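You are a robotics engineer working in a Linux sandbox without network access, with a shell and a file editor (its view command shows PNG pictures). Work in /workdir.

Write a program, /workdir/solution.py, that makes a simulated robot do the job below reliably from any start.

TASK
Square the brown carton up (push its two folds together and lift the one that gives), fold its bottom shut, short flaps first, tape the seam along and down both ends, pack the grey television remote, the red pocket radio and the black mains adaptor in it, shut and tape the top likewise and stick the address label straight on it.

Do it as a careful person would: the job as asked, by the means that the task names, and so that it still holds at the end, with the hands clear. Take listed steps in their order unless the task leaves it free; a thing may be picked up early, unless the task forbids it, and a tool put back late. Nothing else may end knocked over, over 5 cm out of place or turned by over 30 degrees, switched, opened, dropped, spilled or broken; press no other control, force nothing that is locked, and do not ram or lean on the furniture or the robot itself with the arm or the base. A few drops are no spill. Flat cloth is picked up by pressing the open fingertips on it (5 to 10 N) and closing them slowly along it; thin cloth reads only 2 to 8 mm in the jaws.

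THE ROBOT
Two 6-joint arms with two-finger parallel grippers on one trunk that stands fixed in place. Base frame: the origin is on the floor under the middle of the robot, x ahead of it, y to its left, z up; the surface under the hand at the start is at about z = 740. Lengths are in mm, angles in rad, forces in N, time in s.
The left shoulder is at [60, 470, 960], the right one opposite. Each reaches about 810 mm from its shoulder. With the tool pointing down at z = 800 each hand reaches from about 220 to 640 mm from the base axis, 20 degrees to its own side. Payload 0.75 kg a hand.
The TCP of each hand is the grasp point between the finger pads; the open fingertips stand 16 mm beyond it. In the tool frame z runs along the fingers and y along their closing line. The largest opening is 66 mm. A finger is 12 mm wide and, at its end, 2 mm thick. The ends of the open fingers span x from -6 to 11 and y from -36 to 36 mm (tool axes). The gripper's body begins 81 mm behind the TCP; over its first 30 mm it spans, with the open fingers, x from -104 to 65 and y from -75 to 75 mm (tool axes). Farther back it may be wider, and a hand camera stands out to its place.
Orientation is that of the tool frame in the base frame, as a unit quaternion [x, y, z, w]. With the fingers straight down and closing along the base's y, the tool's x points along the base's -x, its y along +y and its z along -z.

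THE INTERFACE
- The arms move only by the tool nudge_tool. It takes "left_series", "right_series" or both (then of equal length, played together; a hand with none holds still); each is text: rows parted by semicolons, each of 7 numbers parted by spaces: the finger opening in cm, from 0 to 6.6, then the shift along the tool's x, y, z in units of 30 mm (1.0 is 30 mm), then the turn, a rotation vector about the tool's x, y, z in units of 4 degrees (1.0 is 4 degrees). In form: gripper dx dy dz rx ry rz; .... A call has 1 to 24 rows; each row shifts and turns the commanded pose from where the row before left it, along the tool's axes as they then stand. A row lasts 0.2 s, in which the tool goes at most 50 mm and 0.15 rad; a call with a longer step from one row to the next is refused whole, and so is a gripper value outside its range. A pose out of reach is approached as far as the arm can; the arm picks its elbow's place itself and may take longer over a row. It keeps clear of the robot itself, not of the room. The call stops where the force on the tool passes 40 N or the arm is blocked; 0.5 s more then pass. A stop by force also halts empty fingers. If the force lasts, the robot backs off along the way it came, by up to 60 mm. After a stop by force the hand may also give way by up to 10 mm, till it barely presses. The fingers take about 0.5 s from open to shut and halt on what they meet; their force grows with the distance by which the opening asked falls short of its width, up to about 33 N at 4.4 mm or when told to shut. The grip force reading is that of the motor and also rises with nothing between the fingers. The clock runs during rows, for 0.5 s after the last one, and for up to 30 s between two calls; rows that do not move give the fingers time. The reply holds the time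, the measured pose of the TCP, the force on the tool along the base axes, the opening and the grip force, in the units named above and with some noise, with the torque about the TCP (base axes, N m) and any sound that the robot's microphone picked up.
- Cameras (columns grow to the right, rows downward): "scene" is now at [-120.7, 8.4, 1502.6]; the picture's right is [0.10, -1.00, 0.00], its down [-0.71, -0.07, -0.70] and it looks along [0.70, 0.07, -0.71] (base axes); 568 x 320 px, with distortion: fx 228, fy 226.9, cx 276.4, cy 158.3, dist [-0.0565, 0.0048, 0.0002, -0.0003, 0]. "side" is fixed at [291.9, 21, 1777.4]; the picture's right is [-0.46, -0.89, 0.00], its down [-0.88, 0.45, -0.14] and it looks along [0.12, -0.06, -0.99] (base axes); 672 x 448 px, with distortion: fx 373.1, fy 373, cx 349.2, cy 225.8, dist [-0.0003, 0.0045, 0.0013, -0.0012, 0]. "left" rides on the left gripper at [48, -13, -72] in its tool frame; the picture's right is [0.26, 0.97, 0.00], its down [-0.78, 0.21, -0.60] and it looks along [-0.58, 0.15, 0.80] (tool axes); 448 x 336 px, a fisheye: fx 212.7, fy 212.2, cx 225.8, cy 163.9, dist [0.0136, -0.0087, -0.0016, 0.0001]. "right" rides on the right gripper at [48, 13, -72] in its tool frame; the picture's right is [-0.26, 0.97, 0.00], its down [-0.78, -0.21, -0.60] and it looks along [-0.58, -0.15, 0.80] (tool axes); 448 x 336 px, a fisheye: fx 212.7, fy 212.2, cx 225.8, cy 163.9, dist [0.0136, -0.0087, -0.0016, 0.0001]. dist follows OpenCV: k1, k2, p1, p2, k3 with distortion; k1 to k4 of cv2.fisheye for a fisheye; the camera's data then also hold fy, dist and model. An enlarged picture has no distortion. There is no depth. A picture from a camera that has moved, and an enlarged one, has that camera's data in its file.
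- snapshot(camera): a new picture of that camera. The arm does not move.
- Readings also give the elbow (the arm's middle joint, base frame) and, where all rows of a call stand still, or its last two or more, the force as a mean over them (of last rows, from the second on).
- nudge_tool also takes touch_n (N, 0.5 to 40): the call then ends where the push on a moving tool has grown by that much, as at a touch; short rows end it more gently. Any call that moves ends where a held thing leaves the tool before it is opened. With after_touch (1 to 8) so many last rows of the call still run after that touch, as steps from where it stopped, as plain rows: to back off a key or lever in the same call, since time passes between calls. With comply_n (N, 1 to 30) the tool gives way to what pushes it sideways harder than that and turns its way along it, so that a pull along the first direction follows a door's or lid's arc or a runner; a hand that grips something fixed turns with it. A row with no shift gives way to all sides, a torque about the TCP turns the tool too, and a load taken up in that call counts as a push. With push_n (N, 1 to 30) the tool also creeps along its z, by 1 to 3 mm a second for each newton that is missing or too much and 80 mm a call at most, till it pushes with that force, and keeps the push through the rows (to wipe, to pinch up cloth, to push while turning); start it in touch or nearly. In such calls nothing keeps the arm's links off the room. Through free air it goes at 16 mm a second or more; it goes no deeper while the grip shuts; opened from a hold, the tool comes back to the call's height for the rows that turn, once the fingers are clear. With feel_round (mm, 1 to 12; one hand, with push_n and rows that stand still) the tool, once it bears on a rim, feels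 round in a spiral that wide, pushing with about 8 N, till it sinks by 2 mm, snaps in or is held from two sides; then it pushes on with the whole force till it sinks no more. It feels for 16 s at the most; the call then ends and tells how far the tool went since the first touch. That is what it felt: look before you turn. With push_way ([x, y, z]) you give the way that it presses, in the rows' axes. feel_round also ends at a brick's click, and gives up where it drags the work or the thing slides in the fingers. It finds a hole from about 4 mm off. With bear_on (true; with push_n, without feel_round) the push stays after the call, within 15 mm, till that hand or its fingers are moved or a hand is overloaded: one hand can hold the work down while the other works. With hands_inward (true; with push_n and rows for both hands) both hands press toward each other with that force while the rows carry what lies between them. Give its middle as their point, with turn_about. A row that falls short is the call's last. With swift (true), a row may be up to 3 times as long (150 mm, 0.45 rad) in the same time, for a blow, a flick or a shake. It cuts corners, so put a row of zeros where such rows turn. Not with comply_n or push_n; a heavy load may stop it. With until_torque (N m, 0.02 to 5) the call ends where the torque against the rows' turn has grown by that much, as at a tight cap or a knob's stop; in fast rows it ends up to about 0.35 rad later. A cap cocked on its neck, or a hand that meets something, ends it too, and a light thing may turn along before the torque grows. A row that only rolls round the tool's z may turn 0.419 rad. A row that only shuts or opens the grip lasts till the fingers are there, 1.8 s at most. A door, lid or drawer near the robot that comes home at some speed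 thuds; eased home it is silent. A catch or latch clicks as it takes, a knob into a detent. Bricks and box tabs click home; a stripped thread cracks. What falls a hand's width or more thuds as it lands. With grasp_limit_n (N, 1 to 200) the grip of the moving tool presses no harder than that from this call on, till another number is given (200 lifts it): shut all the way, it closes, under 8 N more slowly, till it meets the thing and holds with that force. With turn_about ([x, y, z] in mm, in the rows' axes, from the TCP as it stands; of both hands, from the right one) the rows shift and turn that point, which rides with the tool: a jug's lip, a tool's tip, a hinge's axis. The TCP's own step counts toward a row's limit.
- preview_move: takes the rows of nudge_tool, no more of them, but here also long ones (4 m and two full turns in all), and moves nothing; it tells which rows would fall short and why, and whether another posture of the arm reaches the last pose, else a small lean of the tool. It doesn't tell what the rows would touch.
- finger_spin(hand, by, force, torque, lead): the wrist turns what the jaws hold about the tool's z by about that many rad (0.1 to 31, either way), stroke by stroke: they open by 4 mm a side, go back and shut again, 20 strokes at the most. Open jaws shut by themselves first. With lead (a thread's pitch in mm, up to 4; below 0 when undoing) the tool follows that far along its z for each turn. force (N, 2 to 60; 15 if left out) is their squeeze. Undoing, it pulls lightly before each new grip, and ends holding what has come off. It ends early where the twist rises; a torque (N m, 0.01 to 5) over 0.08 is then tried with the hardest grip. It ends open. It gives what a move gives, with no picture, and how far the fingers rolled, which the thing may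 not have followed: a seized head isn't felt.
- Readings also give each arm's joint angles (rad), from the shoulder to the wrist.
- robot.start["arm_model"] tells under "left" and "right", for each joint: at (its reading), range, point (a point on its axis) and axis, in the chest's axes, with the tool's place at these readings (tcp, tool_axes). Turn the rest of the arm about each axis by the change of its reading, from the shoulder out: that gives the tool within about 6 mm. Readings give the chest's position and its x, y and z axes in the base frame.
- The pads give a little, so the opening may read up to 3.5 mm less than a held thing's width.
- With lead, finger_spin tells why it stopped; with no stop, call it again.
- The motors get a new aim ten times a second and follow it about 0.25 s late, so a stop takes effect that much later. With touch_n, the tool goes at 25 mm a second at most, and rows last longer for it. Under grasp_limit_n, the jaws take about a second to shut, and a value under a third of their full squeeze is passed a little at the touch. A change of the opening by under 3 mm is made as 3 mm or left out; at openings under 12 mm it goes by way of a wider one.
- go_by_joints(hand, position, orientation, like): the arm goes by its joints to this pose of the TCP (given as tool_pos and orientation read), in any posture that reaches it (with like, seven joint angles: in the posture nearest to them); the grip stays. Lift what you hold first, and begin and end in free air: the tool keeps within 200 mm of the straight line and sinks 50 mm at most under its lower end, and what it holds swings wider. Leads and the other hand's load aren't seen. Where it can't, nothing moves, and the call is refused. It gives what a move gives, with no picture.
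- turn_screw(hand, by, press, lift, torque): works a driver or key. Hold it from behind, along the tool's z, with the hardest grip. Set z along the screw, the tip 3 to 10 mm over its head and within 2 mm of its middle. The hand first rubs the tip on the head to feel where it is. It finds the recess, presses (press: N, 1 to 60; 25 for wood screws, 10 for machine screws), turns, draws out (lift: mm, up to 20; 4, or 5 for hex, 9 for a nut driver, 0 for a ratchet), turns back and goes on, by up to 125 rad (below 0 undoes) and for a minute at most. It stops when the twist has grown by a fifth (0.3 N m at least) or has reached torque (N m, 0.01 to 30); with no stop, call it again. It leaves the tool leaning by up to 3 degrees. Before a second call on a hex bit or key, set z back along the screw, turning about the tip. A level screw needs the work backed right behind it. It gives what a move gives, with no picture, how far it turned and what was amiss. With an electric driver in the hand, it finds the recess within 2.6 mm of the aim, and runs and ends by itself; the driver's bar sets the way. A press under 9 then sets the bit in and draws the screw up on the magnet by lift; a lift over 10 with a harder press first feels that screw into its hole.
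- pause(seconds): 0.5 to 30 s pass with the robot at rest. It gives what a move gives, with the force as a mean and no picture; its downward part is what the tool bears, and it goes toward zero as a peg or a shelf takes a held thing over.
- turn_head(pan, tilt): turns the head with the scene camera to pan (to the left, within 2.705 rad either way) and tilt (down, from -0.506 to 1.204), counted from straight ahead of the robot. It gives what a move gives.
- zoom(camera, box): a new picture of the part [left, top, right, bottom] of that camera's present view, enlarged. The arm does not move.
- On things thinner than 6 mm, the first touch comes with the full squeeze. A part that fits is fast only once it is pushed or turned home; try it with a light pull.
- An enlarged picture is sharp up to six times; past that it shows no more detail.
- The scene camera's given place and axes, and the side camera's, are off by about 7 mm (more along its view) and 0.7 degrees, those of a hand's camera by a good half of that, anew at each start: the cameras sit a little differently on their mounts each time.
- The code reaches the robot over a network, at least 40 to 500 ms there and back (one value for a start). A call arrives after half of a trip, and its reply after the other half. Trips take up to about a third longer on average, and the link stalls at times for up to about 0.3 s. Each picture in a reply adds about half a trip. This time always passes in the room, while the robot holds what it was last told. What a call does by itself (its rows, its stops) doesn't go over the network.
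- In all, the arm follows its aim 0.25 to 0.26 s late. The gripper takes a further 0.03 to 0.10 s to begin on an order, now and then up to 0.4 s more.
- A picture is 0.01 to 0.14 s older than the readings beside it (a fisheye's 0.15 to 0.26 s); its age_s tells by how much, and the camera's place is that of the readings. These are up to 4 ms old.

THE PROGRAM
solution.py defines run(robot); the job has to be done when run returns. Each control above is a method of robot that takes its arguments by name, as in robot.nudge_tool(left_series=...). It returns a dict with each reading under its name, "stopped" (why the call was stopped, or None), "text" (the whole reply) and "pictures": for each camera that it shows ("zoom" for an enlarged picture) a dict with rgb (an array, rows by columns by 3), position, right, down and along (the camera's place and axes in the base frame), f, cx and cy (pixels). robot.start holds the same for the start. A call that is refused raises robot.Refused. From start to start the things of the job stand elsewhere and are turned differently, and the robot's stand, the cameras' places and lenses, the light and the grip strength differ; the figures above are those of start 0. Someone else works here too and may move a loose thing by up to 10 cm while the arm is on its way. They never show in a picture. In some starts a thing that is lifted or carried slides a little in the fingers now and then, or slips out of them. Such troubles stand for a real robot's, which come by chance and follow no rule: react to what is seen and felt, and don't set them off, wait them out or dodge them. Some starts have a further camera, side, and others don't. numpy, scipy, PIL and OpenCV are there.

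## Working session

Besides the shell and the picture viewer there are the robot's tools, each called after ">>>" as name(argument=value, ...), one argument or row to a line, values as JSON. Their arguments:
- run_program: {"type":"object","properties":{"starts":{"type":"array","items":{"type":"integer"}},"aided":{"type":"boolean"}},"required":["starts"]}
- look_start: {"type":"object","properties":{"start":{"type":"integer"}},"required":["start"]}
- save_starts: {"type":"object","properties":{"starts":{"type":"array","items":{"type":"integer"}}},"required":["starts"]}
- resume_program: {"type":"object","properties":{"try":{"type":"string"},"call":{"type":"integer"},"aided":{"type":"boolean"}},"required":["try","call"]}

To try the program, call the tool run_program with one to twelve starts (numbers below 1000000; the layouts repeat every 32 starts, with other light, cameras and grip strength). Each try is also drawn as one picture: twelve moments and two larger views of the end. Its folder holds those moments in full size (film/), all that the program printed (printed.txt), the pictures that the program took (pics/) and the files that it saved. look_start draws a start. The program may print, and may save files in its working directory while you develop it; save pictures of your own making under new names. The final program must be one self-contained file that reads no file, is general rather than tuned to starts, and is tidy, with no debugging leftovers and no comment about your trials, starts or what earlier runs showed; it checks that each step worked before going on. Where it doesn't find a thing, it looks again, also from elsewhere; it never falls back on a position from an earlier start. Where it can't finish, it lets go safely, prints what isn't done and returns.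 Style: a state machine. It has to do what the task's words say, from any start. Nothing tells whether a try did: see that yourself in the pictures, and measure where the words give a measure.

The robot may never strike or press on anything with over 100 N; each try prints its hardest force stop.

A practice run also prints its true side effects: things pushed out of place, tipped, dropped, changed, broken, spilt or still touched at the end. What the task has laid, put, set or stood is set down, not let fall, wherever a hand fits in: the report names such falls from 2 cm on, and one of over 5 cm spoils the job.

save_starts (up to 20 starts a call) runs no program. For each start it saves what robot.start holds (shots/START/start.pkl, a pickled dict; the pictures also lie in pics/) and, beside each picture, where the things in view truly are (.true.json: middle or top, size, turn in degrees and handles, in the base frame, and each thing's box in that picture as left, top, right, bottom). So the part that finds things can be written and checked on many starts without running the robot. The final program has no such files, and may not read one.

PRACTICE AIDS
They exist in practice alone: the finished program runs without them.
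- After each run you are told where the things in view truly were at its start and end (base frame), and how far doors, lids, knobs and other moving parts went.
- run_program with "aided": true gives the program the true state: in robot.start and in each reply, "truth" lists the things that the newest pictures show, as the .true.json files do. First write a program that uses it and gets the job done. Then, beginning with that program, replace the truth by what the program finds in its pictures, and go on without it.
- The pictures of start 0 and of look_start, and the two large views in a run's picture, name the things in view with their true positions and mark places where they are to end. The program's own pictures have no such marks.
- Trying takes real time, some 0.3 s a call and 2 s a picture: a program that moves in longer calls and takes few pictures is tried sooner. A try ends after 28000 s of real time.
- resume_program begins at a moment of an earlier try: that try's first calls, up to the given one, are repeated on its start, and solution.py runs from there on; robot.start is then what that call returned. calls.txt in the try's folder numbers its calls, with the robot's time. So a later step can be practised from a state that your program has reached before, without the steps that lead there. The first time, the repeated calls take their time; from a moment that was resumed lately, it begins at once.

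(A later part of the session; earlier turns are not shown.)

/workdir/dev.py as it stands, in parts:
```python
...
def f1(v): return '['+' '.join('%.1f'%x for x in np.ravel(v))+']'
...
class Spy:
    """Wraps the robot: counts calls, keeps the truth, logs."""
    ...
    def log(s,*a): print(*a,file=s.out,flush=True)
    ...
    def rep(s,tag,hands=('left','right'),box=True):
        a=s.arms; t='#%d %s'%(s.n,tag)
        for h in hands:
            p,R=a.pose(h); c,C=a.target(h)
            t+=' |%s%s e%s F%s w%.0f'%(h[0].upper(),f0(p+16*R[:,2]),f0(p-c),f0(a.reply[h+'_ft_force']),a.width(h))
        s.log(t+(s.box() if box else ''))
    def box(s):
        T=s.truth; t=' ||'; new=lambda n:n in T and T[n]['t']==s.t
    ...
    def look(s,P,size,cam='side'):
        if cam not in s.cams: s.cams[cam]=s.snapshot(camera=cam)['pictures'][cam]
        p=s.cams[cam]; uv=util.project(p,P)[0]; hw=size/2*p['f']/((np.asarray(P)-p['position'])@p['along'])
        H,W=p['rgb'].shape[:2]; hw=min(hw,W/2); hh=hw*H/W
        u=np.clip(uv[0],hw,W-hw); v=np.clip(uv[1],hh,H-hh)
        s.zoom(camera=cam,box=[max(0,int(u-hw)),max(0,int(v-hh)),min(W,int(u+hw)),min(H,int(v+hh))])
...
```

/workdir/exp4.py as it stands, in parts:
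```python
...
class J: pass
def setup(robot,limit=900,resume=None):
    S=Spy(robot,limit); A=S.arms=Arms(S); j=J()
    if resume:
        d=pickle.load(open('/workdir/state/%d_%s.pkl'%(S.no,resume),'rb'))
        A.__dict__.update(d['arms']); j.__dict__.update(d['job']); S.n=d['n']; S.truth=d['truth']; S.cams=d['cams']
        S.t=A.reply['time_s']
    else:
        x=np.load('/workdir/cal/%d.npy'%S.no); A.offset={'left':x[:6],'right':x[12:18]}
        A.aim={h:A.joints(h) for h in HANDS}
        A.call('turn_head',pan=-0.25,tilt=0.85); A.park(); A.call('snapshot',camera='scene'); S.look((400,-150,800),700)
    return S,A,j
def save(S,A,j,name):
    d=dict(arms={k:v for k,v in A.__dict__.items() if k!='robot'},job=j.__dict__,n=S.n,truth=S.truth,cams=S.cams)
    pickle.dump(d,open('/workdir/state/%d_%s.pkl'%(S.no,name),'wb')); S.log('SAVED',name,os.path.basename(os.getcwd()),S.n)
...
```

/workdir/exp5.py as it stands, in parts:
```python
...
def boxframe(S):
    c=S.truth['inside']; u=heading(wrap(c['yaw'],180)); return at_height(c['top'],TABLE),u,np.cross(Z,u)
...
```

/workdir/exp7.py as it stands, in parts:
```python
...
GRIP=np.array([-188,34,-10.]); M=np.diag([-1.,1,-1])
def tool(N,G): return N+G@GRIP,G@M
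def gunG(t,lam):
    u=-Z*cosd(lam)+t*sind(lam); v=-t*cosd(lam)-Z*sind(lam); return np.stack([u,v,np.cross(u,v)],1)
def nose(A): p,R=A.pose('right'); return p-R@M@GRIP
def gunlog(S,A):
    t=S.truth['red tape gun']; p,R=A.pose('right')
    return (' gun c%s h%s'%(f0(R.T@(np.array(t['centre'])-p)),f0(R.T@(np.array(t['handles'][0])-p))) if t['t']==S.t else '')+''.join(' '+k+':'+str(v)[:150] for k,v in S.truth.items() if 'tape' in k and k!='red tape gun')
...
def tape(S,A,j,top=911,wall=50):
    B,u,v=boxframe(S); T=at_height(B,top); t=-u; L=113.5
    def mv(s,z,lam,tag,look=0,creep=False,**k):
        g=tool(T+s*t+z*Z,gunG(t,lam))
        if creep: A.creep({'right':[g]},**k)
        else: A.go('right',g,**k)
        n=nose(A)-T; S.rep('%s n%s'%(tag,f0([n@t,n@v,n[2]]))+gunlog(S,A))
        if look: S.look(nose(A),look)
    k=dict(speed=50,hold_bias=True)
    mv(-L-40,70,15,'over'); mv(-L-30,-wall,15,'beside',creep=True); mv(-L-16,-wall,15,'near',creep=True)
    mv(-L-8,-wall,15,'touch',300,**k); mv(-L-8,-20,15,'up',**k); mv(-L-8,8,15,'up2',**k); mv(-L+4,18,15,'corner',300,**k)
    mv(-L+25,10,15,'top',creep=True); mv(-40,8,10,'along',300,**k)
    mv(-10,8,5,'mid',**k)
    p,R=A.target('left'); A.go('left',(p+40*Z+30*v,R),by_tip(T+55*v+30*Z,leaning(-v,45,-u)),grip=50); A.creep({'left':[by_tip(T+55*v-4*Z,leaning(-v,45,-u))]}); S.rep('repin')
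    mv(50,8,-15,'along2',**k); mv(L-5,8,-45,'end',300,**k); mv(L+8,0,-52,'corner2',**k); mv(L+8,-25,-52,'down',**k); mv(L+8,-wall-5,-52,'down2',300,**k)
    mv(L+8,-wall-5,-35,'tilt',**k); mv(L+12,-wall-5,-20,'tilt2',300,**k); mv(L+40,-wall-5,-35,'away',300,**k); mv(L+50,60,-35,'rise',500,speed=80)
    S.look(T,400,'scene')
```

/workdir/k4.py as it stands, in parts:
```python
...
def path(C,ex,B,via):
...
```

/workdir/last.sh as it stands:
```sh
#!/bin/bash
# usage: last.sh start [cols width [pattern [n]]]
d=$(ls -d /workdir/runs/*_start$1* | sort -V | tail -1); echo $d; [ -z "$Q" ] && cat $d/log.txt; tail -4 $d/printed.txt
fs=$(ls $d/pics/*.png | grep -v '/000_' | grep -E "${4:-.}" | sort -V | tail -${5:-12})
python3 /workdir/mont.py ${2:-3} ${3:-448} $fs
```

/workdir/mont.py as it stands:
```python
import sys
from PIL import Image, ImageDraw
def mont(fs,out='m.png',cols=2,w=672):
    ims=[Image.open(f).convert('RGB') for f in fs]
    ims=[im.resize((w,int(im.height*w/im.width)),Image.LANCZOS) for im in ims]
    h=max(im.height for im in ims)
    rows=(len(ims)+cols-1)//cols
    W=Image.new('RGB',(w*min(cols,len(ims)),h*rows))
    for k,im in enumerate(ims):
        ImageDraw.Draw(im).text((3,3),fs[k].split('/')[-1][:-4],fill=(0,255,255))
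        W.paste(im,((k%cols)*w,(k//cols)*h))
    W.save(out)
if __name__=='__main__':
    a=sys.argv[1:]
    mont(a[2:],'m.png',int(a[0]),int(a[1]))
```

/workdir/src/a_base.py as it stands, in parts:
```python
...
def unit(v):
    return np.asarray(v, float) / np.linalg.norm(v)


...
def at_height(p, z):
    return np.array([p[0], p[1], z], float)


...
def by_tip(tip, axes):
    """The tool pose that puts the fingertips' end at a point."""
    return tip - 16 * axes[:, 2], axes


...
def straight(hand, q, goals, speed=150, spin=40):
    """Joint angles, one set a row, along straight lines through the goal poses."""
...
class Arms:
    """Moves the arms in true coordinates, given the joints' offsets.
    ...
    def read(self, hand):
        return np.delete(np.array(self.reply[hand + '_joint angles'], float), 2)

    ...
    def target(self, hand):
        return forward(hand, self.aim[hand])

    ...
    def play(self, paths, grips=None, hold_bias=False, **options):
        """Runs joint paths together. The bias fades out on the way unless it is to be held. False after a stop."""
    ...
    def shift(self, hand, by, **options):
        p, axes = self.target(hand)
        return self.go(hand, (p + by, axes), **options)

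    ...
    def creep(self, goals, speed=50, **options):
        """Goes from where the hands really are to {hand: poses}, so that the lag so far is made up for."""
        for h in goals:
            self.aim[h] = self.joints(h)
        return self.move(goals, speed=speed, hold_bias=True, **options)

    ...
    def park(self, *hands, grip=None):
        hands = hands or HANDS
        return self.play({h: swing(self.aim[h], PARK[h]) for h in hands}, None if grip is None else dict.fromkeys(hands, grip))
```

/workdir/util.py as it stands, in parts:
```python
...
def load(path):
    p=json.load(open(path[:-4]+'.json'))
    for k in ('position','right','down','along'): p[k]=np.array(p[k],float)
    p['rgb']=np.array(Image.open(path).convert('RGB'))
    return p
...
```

>>> resume_program(
  try="020_start13",
  call=117,
  aided=true,
)

```text
start 13: the program ran to its end; ended at 211 s after 22 calls; force stops 0; side effects: parcel back bottom is still touched; parcel front bottom is still touched; parcel gun is still touched; picture: runs/021_start13/film.png
truly, at the start (base frame, mm): brown carton middle [383.0, -131.0, 742.0], turned -88.0 degrees; grey television remote middle [367.0, 111.0, 750.0], turned -88.0 degrees; brown carton inside top [343.0, -132.0, 818.0], turned -88.0 degrees; red pocket radio middle [323.0, 44.0, 754.0], turned 89.0 degrees; black mains adaptor middle [545.0, 80.0, 755.0], turned -90.0 degrees; address label middle [629.0, -100.0, 815.0], turned -90.0 degrees; brown carton back wall middle [388.0, -280.0, 751.0], turned to 178.0 degrees (shut 90.0, open 0.0); brown carton back bottom flap middle [304.0, -283.0, 751.0], turned to 0.0 degrees (shut 90.0, open 0.0); brown carton front bottom flap middle [299.0,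 -133.0, 742.0], turned to 0.0 degrees (shut 90.0, open 0.0); brown carton left wall middle [381.0, -96.0, 748.0], turned to 2.0 degrees (shut 90.0, open 0.0); brown carton back top flap middle [471.0, -278.0, 751.0], turned to 0.0 degrees (shut 90.0, open 0.0); brown carton right bottom flap middle [309.0, -318.0, 744.0], turned to -0.0 degrees (shut 90.0, open 0.0); brown carton left bottom flap middle [302.0, -98.0, 748.0], turned to 0.0 degrees (shut 90.0, open 0.0); brown carton front top flap middle [466.0, -128.0, 742.0], turned to 0.0 degrees (shut 90.0, open 0.0); brown carton left top flap middle [461.0, -93.0, 748.0], turned to 0.0 degrees (shut 90.0, open 0.0); label feeder middle [655.0, -100.0, 777.0], turned -90.0 degrees
truly, at the end (base frame, mm): brown carton middle [348.0, -100.0, 861.0], turned -177.0 degrees; grey television remote middle [367.0, 111.0, 750.0], turned -88.0 degrees; brown carton inside top [352.0, -177.0, 901.0], turned -177.0 degrees; red pocket radio middle [319.0, 57.0, 754.0], turned 92.0 degrees; black mains adaptor middle [545.0, 80.0, 755.0], turned -90.0 degrees; address label middle [629.0, -100.0, 815.0], turned -90.0 degrees; brown carton right bottom flap middle [280.0, -180.0, 903.0], turned to 89.7 degrees (shut 90.0, open 0.0); red tape gun middle [426.0, -163.0, 1063.0], turned -159.0 degrees; brown carton right wall middle [242.0, -183.0, 861.0], turned to 91.2 degrees (shut 90.0, open 0.0); brown carton front bottom flap middle [350.0, -139.0, 907.0], turned to 90.0 degrees (shut 90.0, open 0.0); brown carton back bottom flap middle [357.0, -216.0, 908.0], turned to 88.9 degrees (shut 90.0, open 0.0); brown carton back wall middle [359.0, -254.0, 861.0], turned to 88.8 degrees (shut 90.0, open 0.0); brown carton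 left bottom flap middle [427.0, -174.0, 903.0], turned to 89.7 degrees (shut 90.0, open 0.0); brown carton right top flap middle [242.0, -182.0, 781.0], turned to 0.1 degrees (shut 90.0, open 0.0); brown carton front top flap middle [348.0, -100.0, 778.0], turned to -0.3 degrees (shut 90.0, open 0.0); brown carton back top flap middle [359.0, -253.0, 778.0], turned to 1.3 degrees (shut 90.0, open 0.0)
truly, parts that move: brown carton back wall turns from 90 (shut) to 0 (open) degrees: 178 at the start, 88.5 to 178 on the way, 88.8 at the end; brown carton back bottom flap turns from 90 (shut) to 0 (open) degrees: 0 at the start, -7.8 to 90.3 on the way, 88.9 at the end; brown carton front bottom flap turns from 90 (shut) to 0 (open) degrees: 0 at the start, 0 to 90.3 on the way, 90 at the end; brown carton left wall turns from 90 (shut) to 0 (open) degrees: 2 at the start, 2 to 91.5 on the way, 91.5 at the end; brown carton back top flap turns from 90 (shut) to 0 (open) degrees: 0 at the start, -2.2 to 1.6 on the way, 1.3 at the end; brown carton right bottom flap turns from 90 (shut) to 0 (open) degrees: -0 at the start, -0.1 to 145.1 on the way, 89.7 at the end; brown carton left bottom flap turns from 90 (shut) to 0 (open) degrees: 0 at the start, -0.6 to 150 on the way, 89.7 at the end; brown carton front top flap turns from 90 (shut) to 0 (open) degrees: 0 at the start, -0.3 to 2.7 on the way, -0.3 at the end
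```

```bash
cd /workdir && ./last.sh 13 3 448 . 9
```

```text
/workdir/runs/021_start13
#123 at |R[411 -535 742] e[-0 -0 -2] F[-1 1 3] w66 || in[358 -174 901] y3 t90 sq92 bb90 fb90 lb90 rb90
#124 grip gun c[-48 24 -12] h[45 5 -11] |R[410 -536 742] e[-1 -1 -2] F[5 -1 6] w20 || in[358 -174 901] y3 t90 sq92 bb90 fb90 lb90 rb90
#125 pivot gun c[-43 20 -5] h[51 2 -1] |R[467 -415 935] e[1 2 -14] F[13 -4 -9] w20 || in[358 -174 901] y3 t90 sq92 bb90 fb90 lb90 rb90
#126 up gun c[-43 20 -5] h[50 3 -0] |R[468 -420 1149] e[2 -3 -19] F[0 1 -12] w20 || in[358 -174 901] y3 t90 sq92 bb90 fb90 lb90 rb90
SAVED gun 021_start13 126
#127 over n[-151 -3 62] gun c[-43 18 -2] h[50 1 1] |L[296 -189 911] e[-6 -6 4] F[1 -1 8] w60 |R[592 -138 1144] e[1 -2 -9] F[-31 -7 -10] w20 || in[358 -174 901] y3 t90 sq92 bb90 fb90 lb90 rb90
#128 beside n[-146 1 -51] gun c[-43 17 -4] h[51 1 -0] |L[296 -189 911] e[-6 -6 4] F[1 0 8] w60 |R[583 -134 1033] e[2 2 -0] F[8 2 0] w20 || in[358 -174 901] y3 t90 sq92 bb90 fb90 lb90 rb90
#129 near n[-127 -2 -70] gun c[-43 17 -4] h[50 1 0] |L[296 -189 911] e[-6 -6 4] F[1 1 8] w60 |R[571 -137 1010] e[4 0 -23] F[27 6 -9] w20 || in[358 -174 901] y3 t90 sq92 bb90 fb90 lb90 rb90
#130 touch n[-126 -2 -70] gun c[-43 18 -4] h[49 0 0] |L[295 -189 911] e[-7 -6 4] F[1 1 9] w60 |R[564 -138 1013] e[5 -1 -20] F[27 6 -9] w20 || in[358 -175 901] y3 t90 sq92 bb90 fb90 lb90 rb90
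     #132 heard: rip
#132 up n[-125 -2 -43] gun c[-43 17 -3] h[49 -0 0] |L[294 -190 912] e[-8 -7 5] F[2 1 9] w60 |R[563 -139 1040] e[3 -1 -23] F[3 -1 -12] w20 || in[357 -175 901] y3 t90 sq92 bb90 fb90 lb90 rb90
#133 up2 n[-124 -2 -16] gun c[-43 17 -3] h[50 0 1] |L[294 -190 912] e[-8 -7 5] F[1 -0 10] w60 |R[565 -138 1066] e[5 -1 -26] F[2 -0 -13] w20 || in[356 -176 902] y3 t90 sq92 bb89 fb90 lb90 rb90
     #134 heard: rip
#134 corner n[-116 -3 1] gun c[-44 17 -3] h[50 0 1] |L[291 -191 912] e[-11 -8 5] F[0 -0 8] w60 |R[555 -141 1084] e[7 -3 -17] F[29 5 -4] w20 || in[355 -176 901] y3 t90 sq91 bb89 fb90 lb90 rb90
#136 top n[-80 -0 11] gun c[-43 18 -4] h[51 0 -1] |L[289 -192 912] e[-13 -8 5] F[-2 6 7] w60 |R[523 -137 1093] e[-3 2 -1] F[23 6 -5] w20 || in[352 -177 901] y3 t90 sq91 bb89 fb90 lb90 rb90
#137 along n[-32 0 11] gun c[-44 18 -5] h[49 0 -1] |L[289 -192 912] e[-13 -8 5] F[-3 5 7] w60 |R[459 -142 1100] e[-3 1 1] F[19 5 -6] w20 || in[352 -177 901] y3 t90 sq91 bb89 fb90 lb90 rb90
     #139 heard: snap
#139 mid n[-2 3 15] gun c[-44 16 -6] h[49 0 -2] |L[289 -192 912] e[-13 -8 5] F[-2 4 7] w60 |R[413 -142 1109] e[-3 3 5] F[17 3 -6] w20 || in[352 -177 901] y3 t90 sq91 bb89 fb90 lb90 rb90
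  File "/workdir/src/a_base.py", line 239, in move
    leg = {h: straight(h, legs[h][-1] if legs[h] else self.aim[h], [g[min(i, len(g) - 1)]], speed, spin)
              ~~~~~~~~^^^^^^^^^^^^^^^^^^^^^^^^^^^^^^^^^^^^^^^^^^^^^^^^^^^^^^^^^^^^^^^^^^^^^^^^^^^^^^^^^^
  File "/workdir/src/a_base.py", line 137, in straight
    step = solve(hand, p + (goal - p) * k, axes @ Rotation.from_rotvec(turn * k).as_matrix(), q)
  File "/workdir/src/a_base.py", line 125, in solve
    raise Trouble('the %s hand does not reach %s' % (hand, np.round(p)))
job.Trouble: the left hand does not reach [ 318. -130.  956.]
```

View /workdir/m.png

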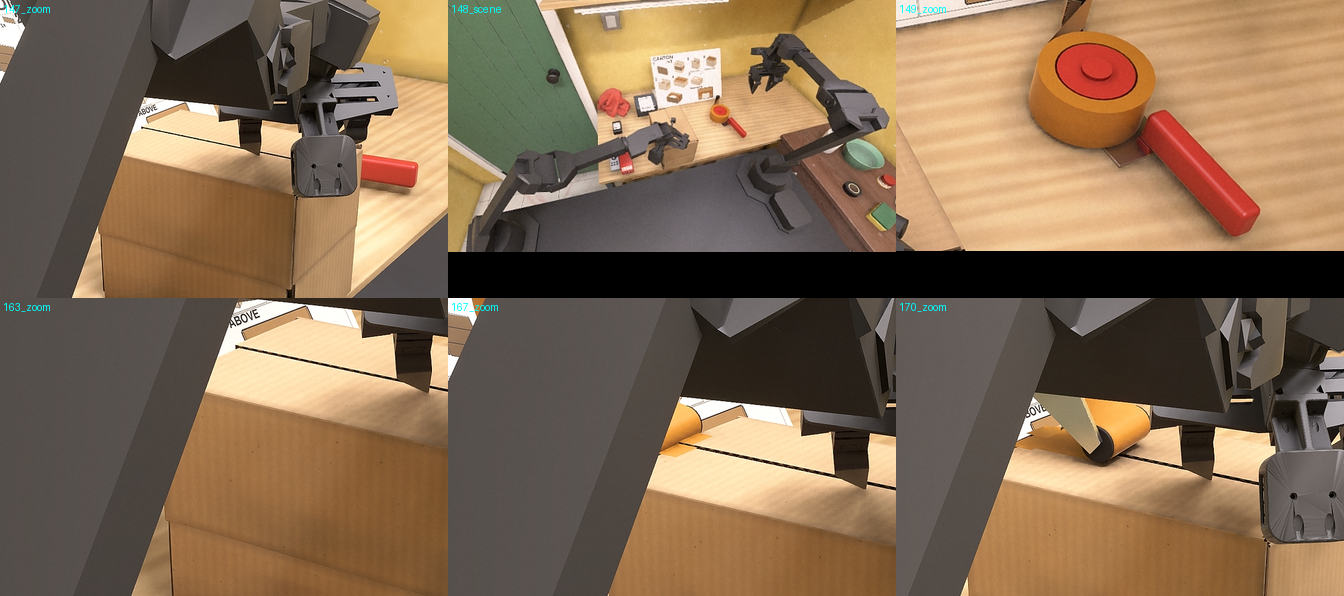

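```bash
cd /workdir && ls runs/021_start13 runs/021_start13/film; python3 -c "
from PIL import Image; print(Image.open('runs/021_start13/film.png').size)"; ls runs/021_start13/pics | tail -5
```

```text
runs/021_start13:
calls.txt
film
film.png
log.txt
pics
printed.txt
solution.py

runs/021_start13/film:
00_54s.png
01_65s.png
02_78s.png
03_89s.png
04_100s.png
05_112s.png
06_125s.png
07_141s.png
08_160s.png
09_178s.png
10_192s.png
11_211s.png
(1280, 1000)
163_zoom.png
167_zoom.json
167_zoom.png
170_zoom.json
170_zoom.png
```

View /workdir/runs/021_start13/film.png

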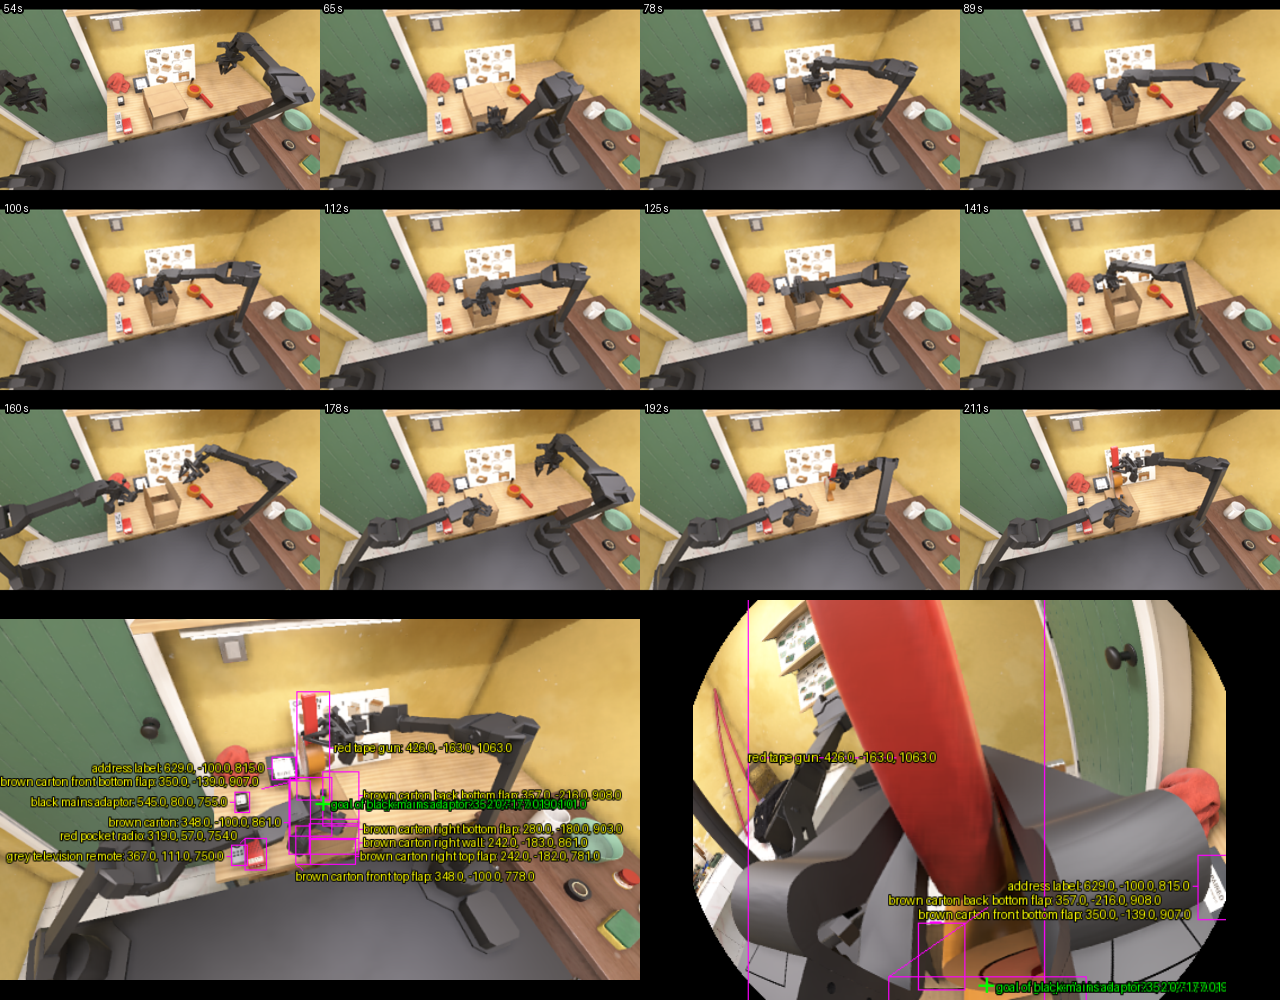

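```bash
cd /workdir && cat > k5.py <<'E'
from dev import *
rows=[]
for f in sorted(glob.glob('lag/*.pkl')):
    with open(f,'rb') as fh:
        for _ in range(10000):
            try: rows.append((f[4:7],)+pickle.load(fh))
            except EOFError: break
print(len(rows))
np.set_printoptions(linewidth=200,suppress=True)
for r,h,p,b,a,n,F in rows:
    if h=='right' and (r=='021' or 64<=n<=84):
        d=(p[-1]-p[max(0,len(p)-4)])*1000; e=(a-p[-1])*1000
        print(r,n,'q',f1(a[:3]),'d',' '.join('%5.0f'%x for x in d),'| e',' '.join('%4.0f'%x for x in e),'| mv',' '.join('%5.0f'%x for x in (a-b)[:3]*1000))
E
python3 k5.py
```

```text
89
020 64 q [1.0 -0.0 1.7] d   261    67   -34     0   -24   -80 | e   -7  -17   12   -7    7   -5 | mv  1229   271  -128
020 65 q [1.0 0.0 1.8] d     5    24   114     0  -138     5 | e   -5  -17    2   -7    4  -11 | mv     7    24   103
020 66 q [1.0 0.0 1.8] d     5    22    12     7   -23    11 | e   -3  -23    8  -14   -5   -8 | mv     7    16    18
020 67 q [1.0 0.0 1.8] d     0     0     0     0     0     0 | e   -3  -18   10  -14   -5   -4 | mv     0     5     2
020 68 q [0.8 0.3 1.6] d  -100   146  -145   134   185  -103 | e    6  -22   17  -17   -8  -11 | mv  -208   260  -276
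020 69 q [0.6 0.6 1.3] d   -55   166  -141   109   181   -19 | e    6  -22   13  -16   -7  -10 | mv  -132   320  -283
020 70 q [0.6 0.6 1.3] d    13   -48    41   -79  -111   -14 | e   -3   12   -9   -2   13   -8 | mv     5   -14    18
020 71 q [0.7 0.5 1.4] d    35  -114    96  -126  -193    -1 | e    2    9   -1   -1   11  -10 | mv    40  -117   104
020 72 q [0.8 0.2 1.7] d   120  -201   233  -246  -344   163 | e   -2    7   -9    7   13  -19 | mv   147  -278   302
020 73 q [0.8 0.2 1.8] d     5    37    61    -7   -91    10 | e   -6  -23   -4   -3    1  -11 | mv     0     6    67
020 74 q [0.9 0.0 1.7] d    86  -102    48     2    58    82 | e   -3    7    8  -12   -3   -7 | mv   116  -168   -28
020 75 q [0.9 0.1 1.9] d    -0    57   112    -0  -169    -0 | e   -3  -16   -4  -12    0   -8 | mv     0    46   143
020 76 q [0.9 0.2 1.9] d    -1    43    31     7   -62     2 | e   -2  -26    2  -12   -2  -11 | mv     0    59    61
020 78 q [0.9 0.2 1.9] d     0     0     0     0     0     0 | e    0    0    0    0    0    0 | mv     0     0     0
020 80 q [1.0 0.2 1.9] d     0     0     0     0     0     0 | e    2    0    0   -2    0    0 | mv     0     0     0
020 81 q [0.9 0.1 1.7] d    -5   -53  -185     3   242    -8 | e    3   18   17   -1  -10    4 | mv    -7  -101  -260
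020 82 q [0.6 0.6 0.9] d  -124   206  -304    39    76  -146 | e    6   -7   13   -2   -0    5 | mv  -328   523  -815
020 83 q [0.6 0.6 1.0] d    -2    -4   148     0  -143   -17 | e    5    4  -21   -1   11    6 | mv    -3     7   113
020 84 q [0.6 0.6 1.0] d    -5    -4    41     1   -31    -8 | e    2   10  -16    3   12    0 | mv    -9     2    46
021 120 q [-0.2 0.2 2.0] d    33   260    92    -0  -332   -54 | e   -7  -10    8   21   -0  -19 | mv    72   489   176
021 121 q [-0.2 0.4 2.1] d     0   143    41     0  -184     0 | e    0   -9   -1   23   12  -20 | mv     7   145    32
021 122 q [-0.2 0.4 2.1] d    -0    68     3   -18   -73    15 | e    3   -7    1   39    5  -32 | mv     3    92     7
021 123 q [-0.2 0.4 2.1] d    -3    -2    -1   -16     6    13 | e    4   -3    3   35   -3  -31 | mv    -2     2     1
021 124 q [-0.2 0.4 2.1] d     0     0     0     0     0     0 | e    3   -1    3   33   -1  -21 | mv    -1     2     0
021 125 q [-0.4 0.6 1.8] d  -121   -17   209   181     5  -131 | e    5   44  -10    1    4    9 | mv  -208   200  -286
021 126 q [-0.4 0.3 1.6] d     0   -95  -151    73    27   255 | e   -5   32   27   -9    7   -2 | mv   -10  -384  -199
021 127 q [0.2 0.8 0.7] d   132   268  -459   -18   -93   264 | e   -4    5   21    3   11  -10 | mv   612   536  -895
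021 128 q [0.2 0.8 1.0] d     2    20    59    14     0   -83 | e   -1   13    2   -4    4   -2 | mv    11    18   337
021 129 q [0.2 0.8 1.2] d     1   -63   122    16     6   -57 | e   -2   55   -2   -8    0   -4 | mv     0   -21   118
021 130 q [0.2 0.8 1.2] d     3   -29    54     5    -1   -26 | e   -4   54   -7   -6    1  -32 | mv     0   -30    49
021 132 q [0.2 0.7 1.2] d     0   -39   -34   -12    -4    74 | e   -4   45   22    3   -1  -56 | mv     0   -47    -5
021 133 q [0.2 0.7 1.2] d     0   -29   -44   -12    -3    74 | e   -4   49   22    1   -3  -42 | mv     0   -26   -44
021 134 q [0.2 0.6 1.2] d     4   -55    63     2    -4    -8 | e   -8   45    1   -3   -1  -29 | mv     0   -58    42
021 136 q [0.2 0.5 1.3] d    15   -98   143    15     1   -52 | e   -4   44    4  -11    5    2 | mv    19   -99   145
021 137 q [0.3 0.3 1.7] d    13   -84   128    14    -8   -83 | e   -6   42    4   -6    8   -2 | mv    26  -206   320
021 139 q [0.3 0.2 1.9] d    16   -83   111    13   -11   -83 | e   -1   38   -4   -2    4    7 | mv    30  -142   183
```

```bash
cd /workdir && python3 - <<'E'
s=open('exp4.py').read()
s=s.replace("open('/workdir/state/%d_%s.pkl'%(S.no,resume),'rb')","open('/workdir/state/%s.pkl'%(resume if '_' in resume else '%d_%s'%(S.no,resume)),'rb')")
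s=s.replace("S=Spy(robot,limit); A=S.arms=Arms(S); j=J()","S=Spy(robot,limit); A=S.arms=Arms(S); j=S.job=J()")
open('exp4.py','w').write(s)
s=open('dev.py').read()
s=s.replace("        s.log(t+(s.box() if box else ''))\n","""        s.log(t+(s.box() if box else '')); s.dump()
    def dump(s):
        cams={k:dict(v,rgb=np.zeros(v['rgb'].shape[:2]+(0,))) for k,v in s.cams.items()}
        d=dict(arms={k:v for k,v in s.arms.__dict__.items() if k!='robot'},job=s.job.__dict__,n=s.n,truth=s.truth,cams=cams)
        d['arms']['reply']={k:v for k,v in s.arms.reply.items() if k!='pictures'}
        pickle.dump(d,open('/workdir/state/%s_%d.pkl'%(os.path.basename(os.getcwd())[:3],s.n),'wb'))
""")
open('dev.py','w').write(s)
s=open('exp7.py').read()
a=s.index("    mv(-L-40,70,15,'over')")
s=s[:a]+'''    mv(-L-40,70,15,'over'); mv(-L-30,-wall,15,'beside',creep=True); mv(-L-16,-wall,15,'near',creep=True);  mv(-L-16,-wall,15,'near',creep=True)
    mv(-L-4,-wall,15,'touch',**k); mv(-L-4,-20,15,'up',**k); mv(-L-4,0,15,'up2',**k); mv(-L+6,8,15,'corner',**k)
    mv(-L+25,3,15,'top',**k); mv(-40,0,10,'along',**k); S.look(T,400,'scene')
    p,R=A.target('left'); A.go('left',(p+30*Z,R),by_tip(T+52*v+30*Z,R)); A.creep({'left':[by_tip(T+52*v-4*Z,R)]}); S.rep('repin')
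    mv(10,0,0,'mid',**k); mv(50,0,-20,'along2',**k); mv(L-5,0,-50,'end',**k); S.look(T,400,'scene'); mv(L+4,-5,-57,'corner2',**k); mv(L+4,-25,-57,'down',**k); mv(L+4,-wall-5,-57,'down2',300,**k)
    mv(L+4,-wall-5,-40,'tilt',**k); mv(L+8,-wall-5,-25,'tilt2',300,**k); mv(L+40,-wall-5,-35,'away',300,**k); mv(L+50,60,-35,'rise',500,speed=80)
    A.shift('right',-200*Y); A.shift('left',60*Z); A.park('left'); S.rep('clear'); S.look(T,400,'scene'); S.look(T,400)
'''
open('exp7.py','w').write(s)
E
cat > solution.py <<'E'
import sys; sys.path.insert(0,'/workdir')
from exp7 import *
def run(robot):
    S,A,j=setup(robot,600,'gun')
    try:
        tape(S,A,j); save(S,A,j,'taped')
    except Exception: S.log(traceback.format_exc()[-300:])
E
cat > tidy.sh <<'E'
sed -E 's/ (bb|fb|lb|rb)(89|90)//g; s/ t90//; s/ w(20|60)//g'
E
chmod +x tidy.sh
```

```text
(no output)
```

>>> resume_program(
  try="021_start13",
  call=126,
  aided=true,
)

```text
start 13: the program ran to its end; ended at 235 s after 28 calls; force stops 0; side effects: parcel back bottom is still touched; parcel front bottom is still touched; parcel gun is still touched; picture: runs/022_start13/film.png
truly, at the start (base frame, mm): brown carton middle [383.0, -131.0, 742.0], turned -88.0 degrees; grey television remote middle [367.0, 111.0, 750.0], turned -88.0 degrees; brown carton inside top [343.0, -132.0, 818.0], turned -88.0 degrees; red pocket radio middle [323.0, 44.0, 754.0], turned 89.0 degrees; black mains adaptor middle [545.0, 80.0, 755.0], turned -90.0 degrees; address label middle [629.0, -100.0, 815.0], turned -90.0 degrees; brown carton back wall middle [388.0, -280.0, 751.0], turned to 178.0 degrees (shut 90.0, open 0.0); brown carton back bottom flap middle [304.0, -283.0, 751.0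], turned to 0.0 degrees (shut 90.0, open 0.0); brown carton front bottom flap middle [299.0, -133.0, 742.0], turned to 0.0 degrees (shut 90.0, open 0.0); brown carton left wall middle [381.0, -96.0, 748.0], turned to 2.0 degrees (shut 90.0, open 0.0); brown carton back top flap middle [471.0, -278.0, 751.0], turned to 0.0 degrees (shut 90.0, open 0.0); brown carton right bottom flap middle [309.0, -318.0, 744.0], turned to -0.0 degrees (shut 90.0, open 0.0); brown carton left bottom flap middle [302.0, -98.0, 748.0], turned to 0.0 degrees (shut 90.0, open 0.0); brown carton front top flap middle [466.0, -128.0, 742.0], turned to 0.0 degrees (shut 90.0, open 0.0); brown carton left top flap middle [461.0, -93.0, 748.0], turned to 0.0 degrees (shut 90.0, open 0.0); label feeder middle [655.0, -100.0, 777.0], turned -90.0 degrees
truly, at the end (base frame, mm): brown carton middle [417.0, -51.0, 861.0], turned 168.0 degrees; grey television remote middle [367.0, 111.0, 750.0], turned -88.0 degrees; brown carton inside top [401.0, -126.0, 901.0], turned 168.0 degrees; red pocket radio middle [319.0, 57.0, 754.0], turned 92.0 degrees; black mains adaptor middle [545.0, 80.0, 755.0], turned -90.0 degrees; address label middle [629.0, -100.0, 815.0], turned -90.0 degrees; brown carton right bottom flap middle [326.0, -112.0, 904.0], turned to 89.5 degrees (shut 90.0, open 0.0); brown carton front bottom flap middle [409.0, -88.0, 912.0], turned to 82.4 degrees (shut 90.0, open 0.0); brown carton back bottom flap middle [387.0, -163.0, 913.0], turned to 81.3 degrees (shut 90.0, open 0.0); red tape gun middle [150.0, -183.0, 1105.0], turned -2.0 degrees; brown carton right wall middle [289.0, -103.0, 861.0], turned to 87.6 degrees (shut 90.0, open 0.0); brown carton back wall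 middle [379.0, -200.0, 861.0], turned to 92.4 degrees (shut 90.0, open 0.0); brown carton left bottom flap middle [471.0, -139.0, 903.0], turned to 89.5 degrees (shut 90.0, open 0.0); brown carton right top flap middle [289.0, -103.0, 781.0], turned to 0.1 degrees (shut 90.0, open 0.0); brown carton front top flap middle [416.0, -54.0, 778.0], turned to 4.1 degrees (shut 90.0, open 0.0); brown carton back top flap middle [379.0, -201.0, 778.0], turned to -0.9 degrees (shut 90.0, open 0.0)
truly, parts that move: brown carton back wall turns from 90 (shut) to 0 (open) degrees: 178 at the start, 88.5 to 178 on the way, 92.4 at the end; brown carton back bottom flap turns from 90 (shut) to 0 (open) degrees: 0 at the start, 0 to 89.6 on the way, 81.3 at the end; brown carton front bottom flap turns from 90 (shut) to 0 (open) degrees: 0 at the start, 0 to 90.3 on the way, 82.4 at the end; brown carton left wall turns from 90 (shut) to 0 (open) degrees: 2 at the start, 2 to 91.5 on the way, 87.6 at the end; brown carton back top flap turns from 90 (shut) to 0 (open) degrees: 0 at the start, -0.9 to 1 on the way, -0.9 at the end; brown carton right bottom flap turns from 90 (shut) to 0 (open) degrees: -0 at the start, -0 to 90 on the way, 89.5 at the end; brown carton left bottom flap turns from 90 (shut) to 0 (open) degrees: 0 at the start, 0 to 90 on the way, 89.5 at the end; brown carton front top flap turns from 90 (shut) to 0 (open) degrees: 0 at the start, 0 to 4.1 on the way, 4.1 at the end
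```

```bash
cd /workdir && ./last.sh 13 3 448 . 9 | sh tidy.sh
```

```text
/workdir/runs/022_start13
#127 over n[-151 -3 62] gun c[-43 18 -2] h[50 1 1] |L[296 -189 911] e[-6 -6 4] F[1 -0 8] |R[592 -138 1144] e[1 -2 -9] F[-30 -7 -10] || in[358 -174 901] y3 sq92
#128 beside n[-145 1 -53] gun c[-43 17 -4] h[51 0 -0] |L[296 -189 911] e[-6 -6 4] F[2 0 8] |R[583 -134 1031] e[2 2 -3] F[10 1 -1] || in[358 -174 901] y3 sq92
#129 near n[-128 -1 -68] gun c[-43 17 -4] h[50 -0 1] |L[296 -189 911] e[-6 -6 4] F[2 1 8] |R[572 -136 1012] e[4 1 -22] F[27 5 -9] || in[358 -174 901] y3 sq92
#130 near n[-128 -0 -48] gun c[-45 17 -3] h[49 0 1] |L[296 -189 911] e[-6 -6 4] F[1 0 8] |R[566 -137 1036] e[-1 -0 2] F[26 7 -9] || in[358 -174 901] y3 sq92
     #131 heard: rip
#131 touch n[-124 -1 -48] gun c[-45 18 -4] h[49 -0 0] |L[294 -190 911] e[-8 -6 4] F[1 1 9] |R[556 -140 1039] e[0 -2 5] F[27 6 -7] || in[357 -175 901] y3 sq92
#132 up n[-124 -1 -24] gun c[-44 18 -3] h[49 0 -0] |L[293 -190 912] e[-9 -7 5] F[-0 1 10] |R[554 -140 1063] e[-1 -3 -1] F[3 1 -13] || in[356 -176 902] y3 sq92
     #133 heard: rip
#133 up2 n[-121 -0 -3] gun c[-44 17 -3] h[49 -1 0] |L[293 -190 912] e[-9 -7 5] F[1 -1 7] |R[556 -140 1083] e[0 -3 -1] F[2 0 -11] || in[356 -176 902] y3 sq92
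#134 corner n[-107 0 11] gun c[-44 18 -3] h[49 0 1] |L[293 -190 912] e[-9 -7 5] F[0 0 8] |R[544 -140 1095] e[-1 -2 3] F[24 5 -6] || in[356 -176 901] y3 sq92
#135 top n[-86 -1 8] gun c[-44 17 -4] h[49 1 0] |L[293 -190 912] e[-9 -7 5] F[2 0 8] |R[524 -140 1092] e[-2 -1 6] F[23 4 -5] || in[356 -176 901] y3 sq92
#136 along n[-41 -0 8] gun c[-44 17 -5] h[49 0 -1] |L[293 -190 911] e[-9 -7 4] F[1 0 8] |R[463 -143 1098] e[-0 -1 8] F[19 5 -7] || in[356 -176 901] y3 sq92
     #138 heard: snap
#139 repin |L[353 -123 916] e[-2 -1 9] F[5 -20 5] |R[462 -144 1103] e[-1 -1 13] F[14 4 -5] || in[400 -127 901] y-12 sq88 bb84 fb85 ft4
#140 mid n[11 -0 10] gun c[-43 17 -6] h[50 -1 -2] |L[353 -123 917] e[-2 -1 10] F[5 -17 5] |R[379 -150 1110] e[-2 -3 10] F[16 5 -7] || in[400 -127 901] y-12 sq88 bb84 fb85 ft4
#141 along2 n[54 2 10] gun c[-44 15 -7] h[50 -2 -4] |L[353 -123 916] e[-2 -0 9] F[4 -13 4] |R[269 -155 1110] e[-6 -3 10] F[14 4 -6] || in[401 -127 901] y-12 sq88 bb84 fb85 ft4
#142 end n[111 2 10] gun c[-44 15 -9] h[50 -2 -7] |L[353 -123 917] e[-2 -1 10] F[2 -12 4] |R[123 -163 1068] e[-3 -3 9] F[12 8 -6] || in[401 -126 901] y-12 sq88 bb83 fb84 ft4
#144 corner2 n[118 2 11] gun c[-44 14 -10] h[50 -2 -8] |L[354 -122 917] e[-1 -0 10] F[2 -11 4] |R[99 -166 1053] e[-1 -4 15] F[2 -0 5] || in[401 -126 901] y-12 sq88 bb83 fb84 ft4
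#145 down n[118 4 -9] gun c[-43 15 -10] h[50 -2 -7] |L[354 -122 918] e[-1 0 11] F[2 -11 4] |R[99 -164 1033] e[-2 -3 15] F[-0 1 8] || in[401 -126 901] y-12 sq88 bb83 fb84 ft4
#146 down2 n[118 5 -38] gun c[-43 15 -11] h[49 -2 -8] |L[354 -122 918] e[-1 0 11] F[2 -10 3] |R[99 -163 1004] e[-1 -2 17] F[-2 3 7] || in[401 -126 901] y-12 sq88 bb83 fb84 ft4
#148 tilt n[124 1 -49] gun c[-44 16 -10] h[49 -1 -7] |L[354 -122 918] e[-1 0 11] F[0 -8 4] |R[138 -162 1028] e[-7 -3 5] F[-1 1 -16] || in[401 -126 901] y-12 sq88 bb82 fb84 ft4
#149 tilt2 n[125 2 -41] gun c[-44 16 -9] h[49 -1 -7] |L[354 -122 919] e[-1 0 11] F[2 -8 4] |R[179 -161 1054] e[-8 -4 13] F[-12 -4 -4] || in[401 -126 901] y-12 sq88 bb82 fb83 ft4
#151 away n[154 5 -43] gun c[-44 16 -10] h[50 -1 -7] |L[355 -122 919] e[-1 0 11] F[0 -7 4] |R[122 -162 1042] e[-1 -2 12] F[12 9 -9] || in[401 -126 901] y-12 sq88 bb82 fb83 ft4
#153 rise n[170 -1 46] gun c[-44 15 -10] h[50 -2 -6] |L[355 -122 919] e[-1 0 11] F[-0 -6 4] |R[112 -159 1132] e[-2 2 -12] F[6 0 -13] || in[401 -126 901] y-12 sq88 bb81 fb82 ft4
7, in straight
    step = solve(hand, p + (goal - p) * k, axes @ Rotation.from_rotvec(turn * k).as_matrix(), q)
  File "/workdir/src/a_base.py", line 125, in solve
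    raise Trouble('the %s hand does not reach %s' % (hand, np.round(p)))
job.Trouble: the right hand does not reach [ 114. -320. 1145.]
```

View /workdir/m.png

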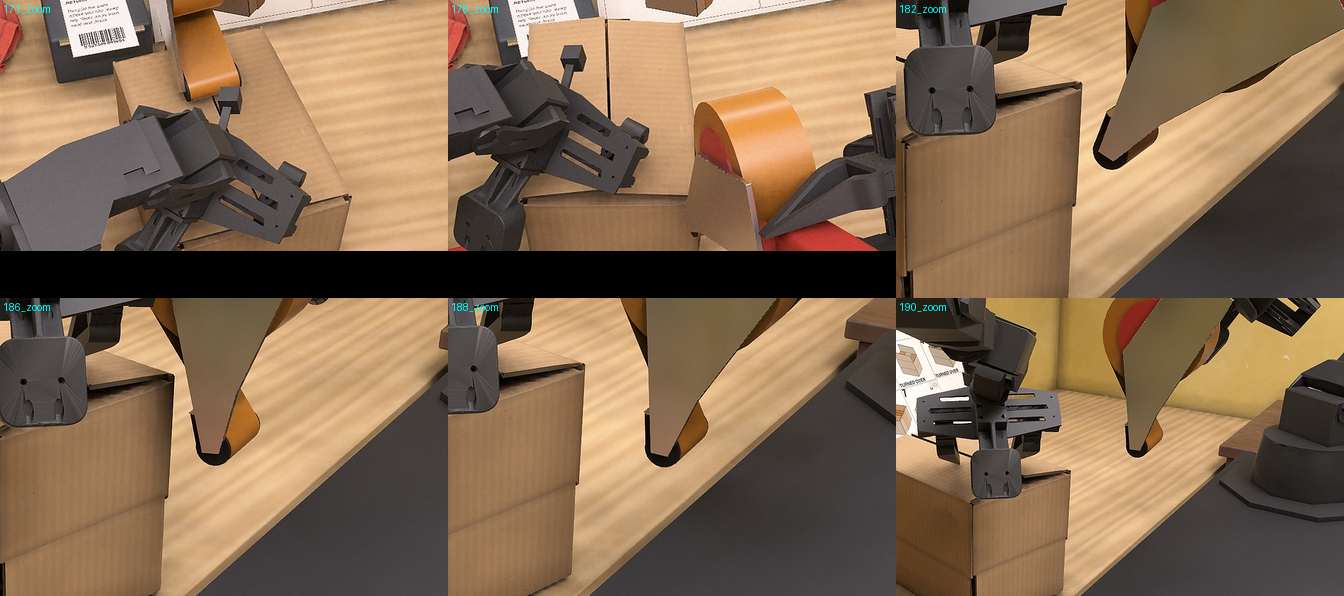

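```bash
cd /workdir && cat >> exp7.py <<'E'
def tape2(S,A,j,top=911,wall=50):
    B,u,v=boxframe(S); T=at_height(B,top); t=-u; L=113.5
    def rel(): n=nose(A)-T; return np.array([n@t,n@v,n[2]])
    def rep(tag): S.rep('%s n%s'%(tag,f0(rel()))+gunlog(S,A))
    def push(way,force,ds=0,dz=0,lam=None,speed=50,text=False):
        p,R=A.target('right'); G=R@M; N=p-G@GRIP
        g=tool(N+ds*t+dz*Z,G if lam is None else gunG(t,lam))
        path=straight('right',A.aim['right'],[g],speed,25); path+=path[-1:]*max(0,4-len(path))
        A.play({'right':path},hold_bias=True,push_n=force,push_way=[float(x) for x in R.T@way],bear_on=True)
        if text: S.log([l for l in A.reply['text'].split('\n') if not l.startswith(('left','right','chest','head','time'))])
    push(-Z,12,text=True); rep('pushed'); S.look(T-80*t,250,'scene')
    p,R=A.target('left'); A.go('left',(p+70*Z,R)); rep('leftup'); S.look(T-60*t,300,'scene')
    A.go('left',by_tip(T+52*v+20*t+50*Z,R)); A.creep({'left':[by_tip(T+52*v+20*t-5*Z,R)]}); rep('repin')
    push(-Z,12,50,lam=-5,text=True); rep('mid'); push(-Z,12,50,lam=-25); rep('along'); push(-Z,12,L-rel()[0]-8,lam=-50); rep('end'); S.look(T,350,'scene')
    push(unit(-Z-t),10,10,-8,lam=-57); rep('corner'); push(-t,6,0,-15); rep('corner2'); push(-t,6,0,-wall-rel()[2]); rep('down'); S.look(nose(A),300)
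    push(-t,6,lam=-40); rep('tilt'); push(-t,6,lam=-25); rep('tilt2'); S.look(nose(A),300)
    A.shift('right',40*t,speed=50); rep('away'); A.shift('right',110*Z); rep('rise'); A.shift('left',90*Z); A.park('left'); rep('clear'); S.look(T,400,'scene'); S.look(T,400)
E
cat > solution.py <<'E'
import sys; sys.path.insert(0,'/workdir')
from exp7 import *
def run(robot):
    S,A,j=setup(robot,600,'022_136')
    try:
        tape2(S,A,j)
    except Exception: S.log(traceback.format_exc()[-300:])
E
```

```text
(no output)
```

>>> resume_program(
  try="022_start13",
  call=136,
  aided=true,
)

```text
start 13: the program ran to its end; ended at 249 s after 24 calls; force stops 0; side effects: parcel gun is still touched; picture: runs/023_start13/film.png
truly, at the start (base frame, mm): brown carton middle [383.0, -131.0, 742.0], turned -88.0 degrees; grey television remote middle [367.0, 111.0, 750.0], turned -88.0 degrees; brown carton inside top [343.0, -132.0, 818.0], turned -88.0 degrees; red pocket radio middle [323.0, 44.0, 754.0], turned 89.0 degrees; black mains adaptor middle [545.0, 80.0, 755.0], turned -90.0 degrees; address label middle [629.0, -100.0, 815.0], turned -90.0 degrees; brown carton back wall middle [388.0, -280.0, 751.0], turned to 178.0 degrees (shut 90.0, open 0.0); brown carton back bottom flap middle [304.0, -283.0, 751.0], turned to 0.0 degrees (shut 90.0, open 0.0); brown carton front bottom flap middle [299.0, -133.0, 742.0], turned to 0.0 degrees (shut 90.0, open 0.0); brown carton left wall middle [381.0, -96.0, 748.0], turned to 2.0 degrees (shut 90.0, open 0.0); brown carton back top flap middle [471.0, -278.0, 751.0], turned to 0.0 degrees (shut 90.0, open 0.0); brown carton right bottom flap middle [309.0, -318.0, 744.0], turned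 to -0.0 degrees (shut 90.0, open 0.0); brown carton left bottom flap middle [302.0, -98.0, 748.0], turned to 0.0 degrees (shut 90.0, open 0.0); brown carton front top flap middle [466.0, -128.0, 742.0], turned to 0.0 degrees (shut 90.0, open 0.0); brown carton left top flap middle [461.0, -93.0, 748.0], turned to 0.0 degrees (shut 90.0, open 0.0); label feeder middle [655.0, -100.0, 777.0], turned -90.0 degrees
truly, at the end (base frame, mm): brown carton middle [352.0, -98.0, 861.0], turned -177.0 degrees; grey television remote middle [367.0, 111.0, 750.0], turned -88.0 degrees; brown carton inside top [356.0, -175.0, 901.0], turned -177.0 degrees; red pocket radio middle [319.0, 57.0, 754.0], turned 92.0 degrees; black mains adaptor middle [545.0, 80.0, 755.0], turned -90.0 degrees; address label middle [629.0, -100.0, 815.0], turned -90.0 degrees; red tape gun middle [246.0, -191.0, 1101.0], turned 8.0 degrees; brown carton right bottom flap middle [284.0, -177.0, 903.0], turned to 90.0 degrees (shut 90.0, open 0.0); brown carton right wall middle [246.0, -180.0, 861.0], turned to 91.5 degrees (shut 90.0, open 0.0); brown carton front bottom flap middle [354.0, -136.0, 907.0], turned to 90.3 degrees (shut 90.0, open 0.0); brown carton back bottom flap middle [361.0, -213.0, 907.0], turned to 90.3 degrees (shut 90.0, open 0.0); brown carton back wall middle [363.0, -251.0, 861.0], turned to 88.5 degrees (shut 90.0, open 0.0); brown carton left bottom flap middle [431.0, -172.0, 903.0], turned to 90.0 degrees (shut 90.0, open 0.0); brown carton right top flap middle [246.0, -180.0, 782.0], turned to 0.1 degrees (shut 90.0, open 0.0); brown carton left wall middle [469.0, -170.0, 861.0], turned to 91.5 degrees (shut 90.0, open 0.0); brown carton front top flap middle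 [352.0, -99.0, 778.0], turned to 0.6 degrees (shut 90.0, open 0.0)
truly, parts that move: brown carton back wall turns from 90 (shut) to 0 (open) degrees: 178 at the start, 88.5 to 178 on the way, 88.5 at the end; brown carton back bottom flap turns from 90 (shut) to 0 (open) degrees: 0 at the start, 0 to 90.3 on the way, 90.3 at the end; brown carton front bottom flap turns from 90 (shut) to 0 (open) degrees: 0 at the start, 0 to 90.3 on the way, 90.3 at the end; brown carton left wall turns from 90 (shut) to 0 (open) degrees: 2 at the start, 2 to 91.5 on the way, 91.5 at the end; brown carton back top flap turns from 90 (shut) to 0 (open) degrees: 0 at the start, 0 to 0 on the way, 0 at the end; brown carton right bottom flap turns from 90 (shut) to 0 (open) degrees: -0 at the start, -0 to 90 on the way, 90 at the end; brown carton left bottom flap turns from 90 (shut) to 0 (open) degrees: 0 at the start, 0 to 90 on the way, 90 at the end; brown carton front top flap turns from 90 (shut) to 0 (open) degrees: 0 at the start, 0 to 0.9 on the way, 0.6 at the end
```

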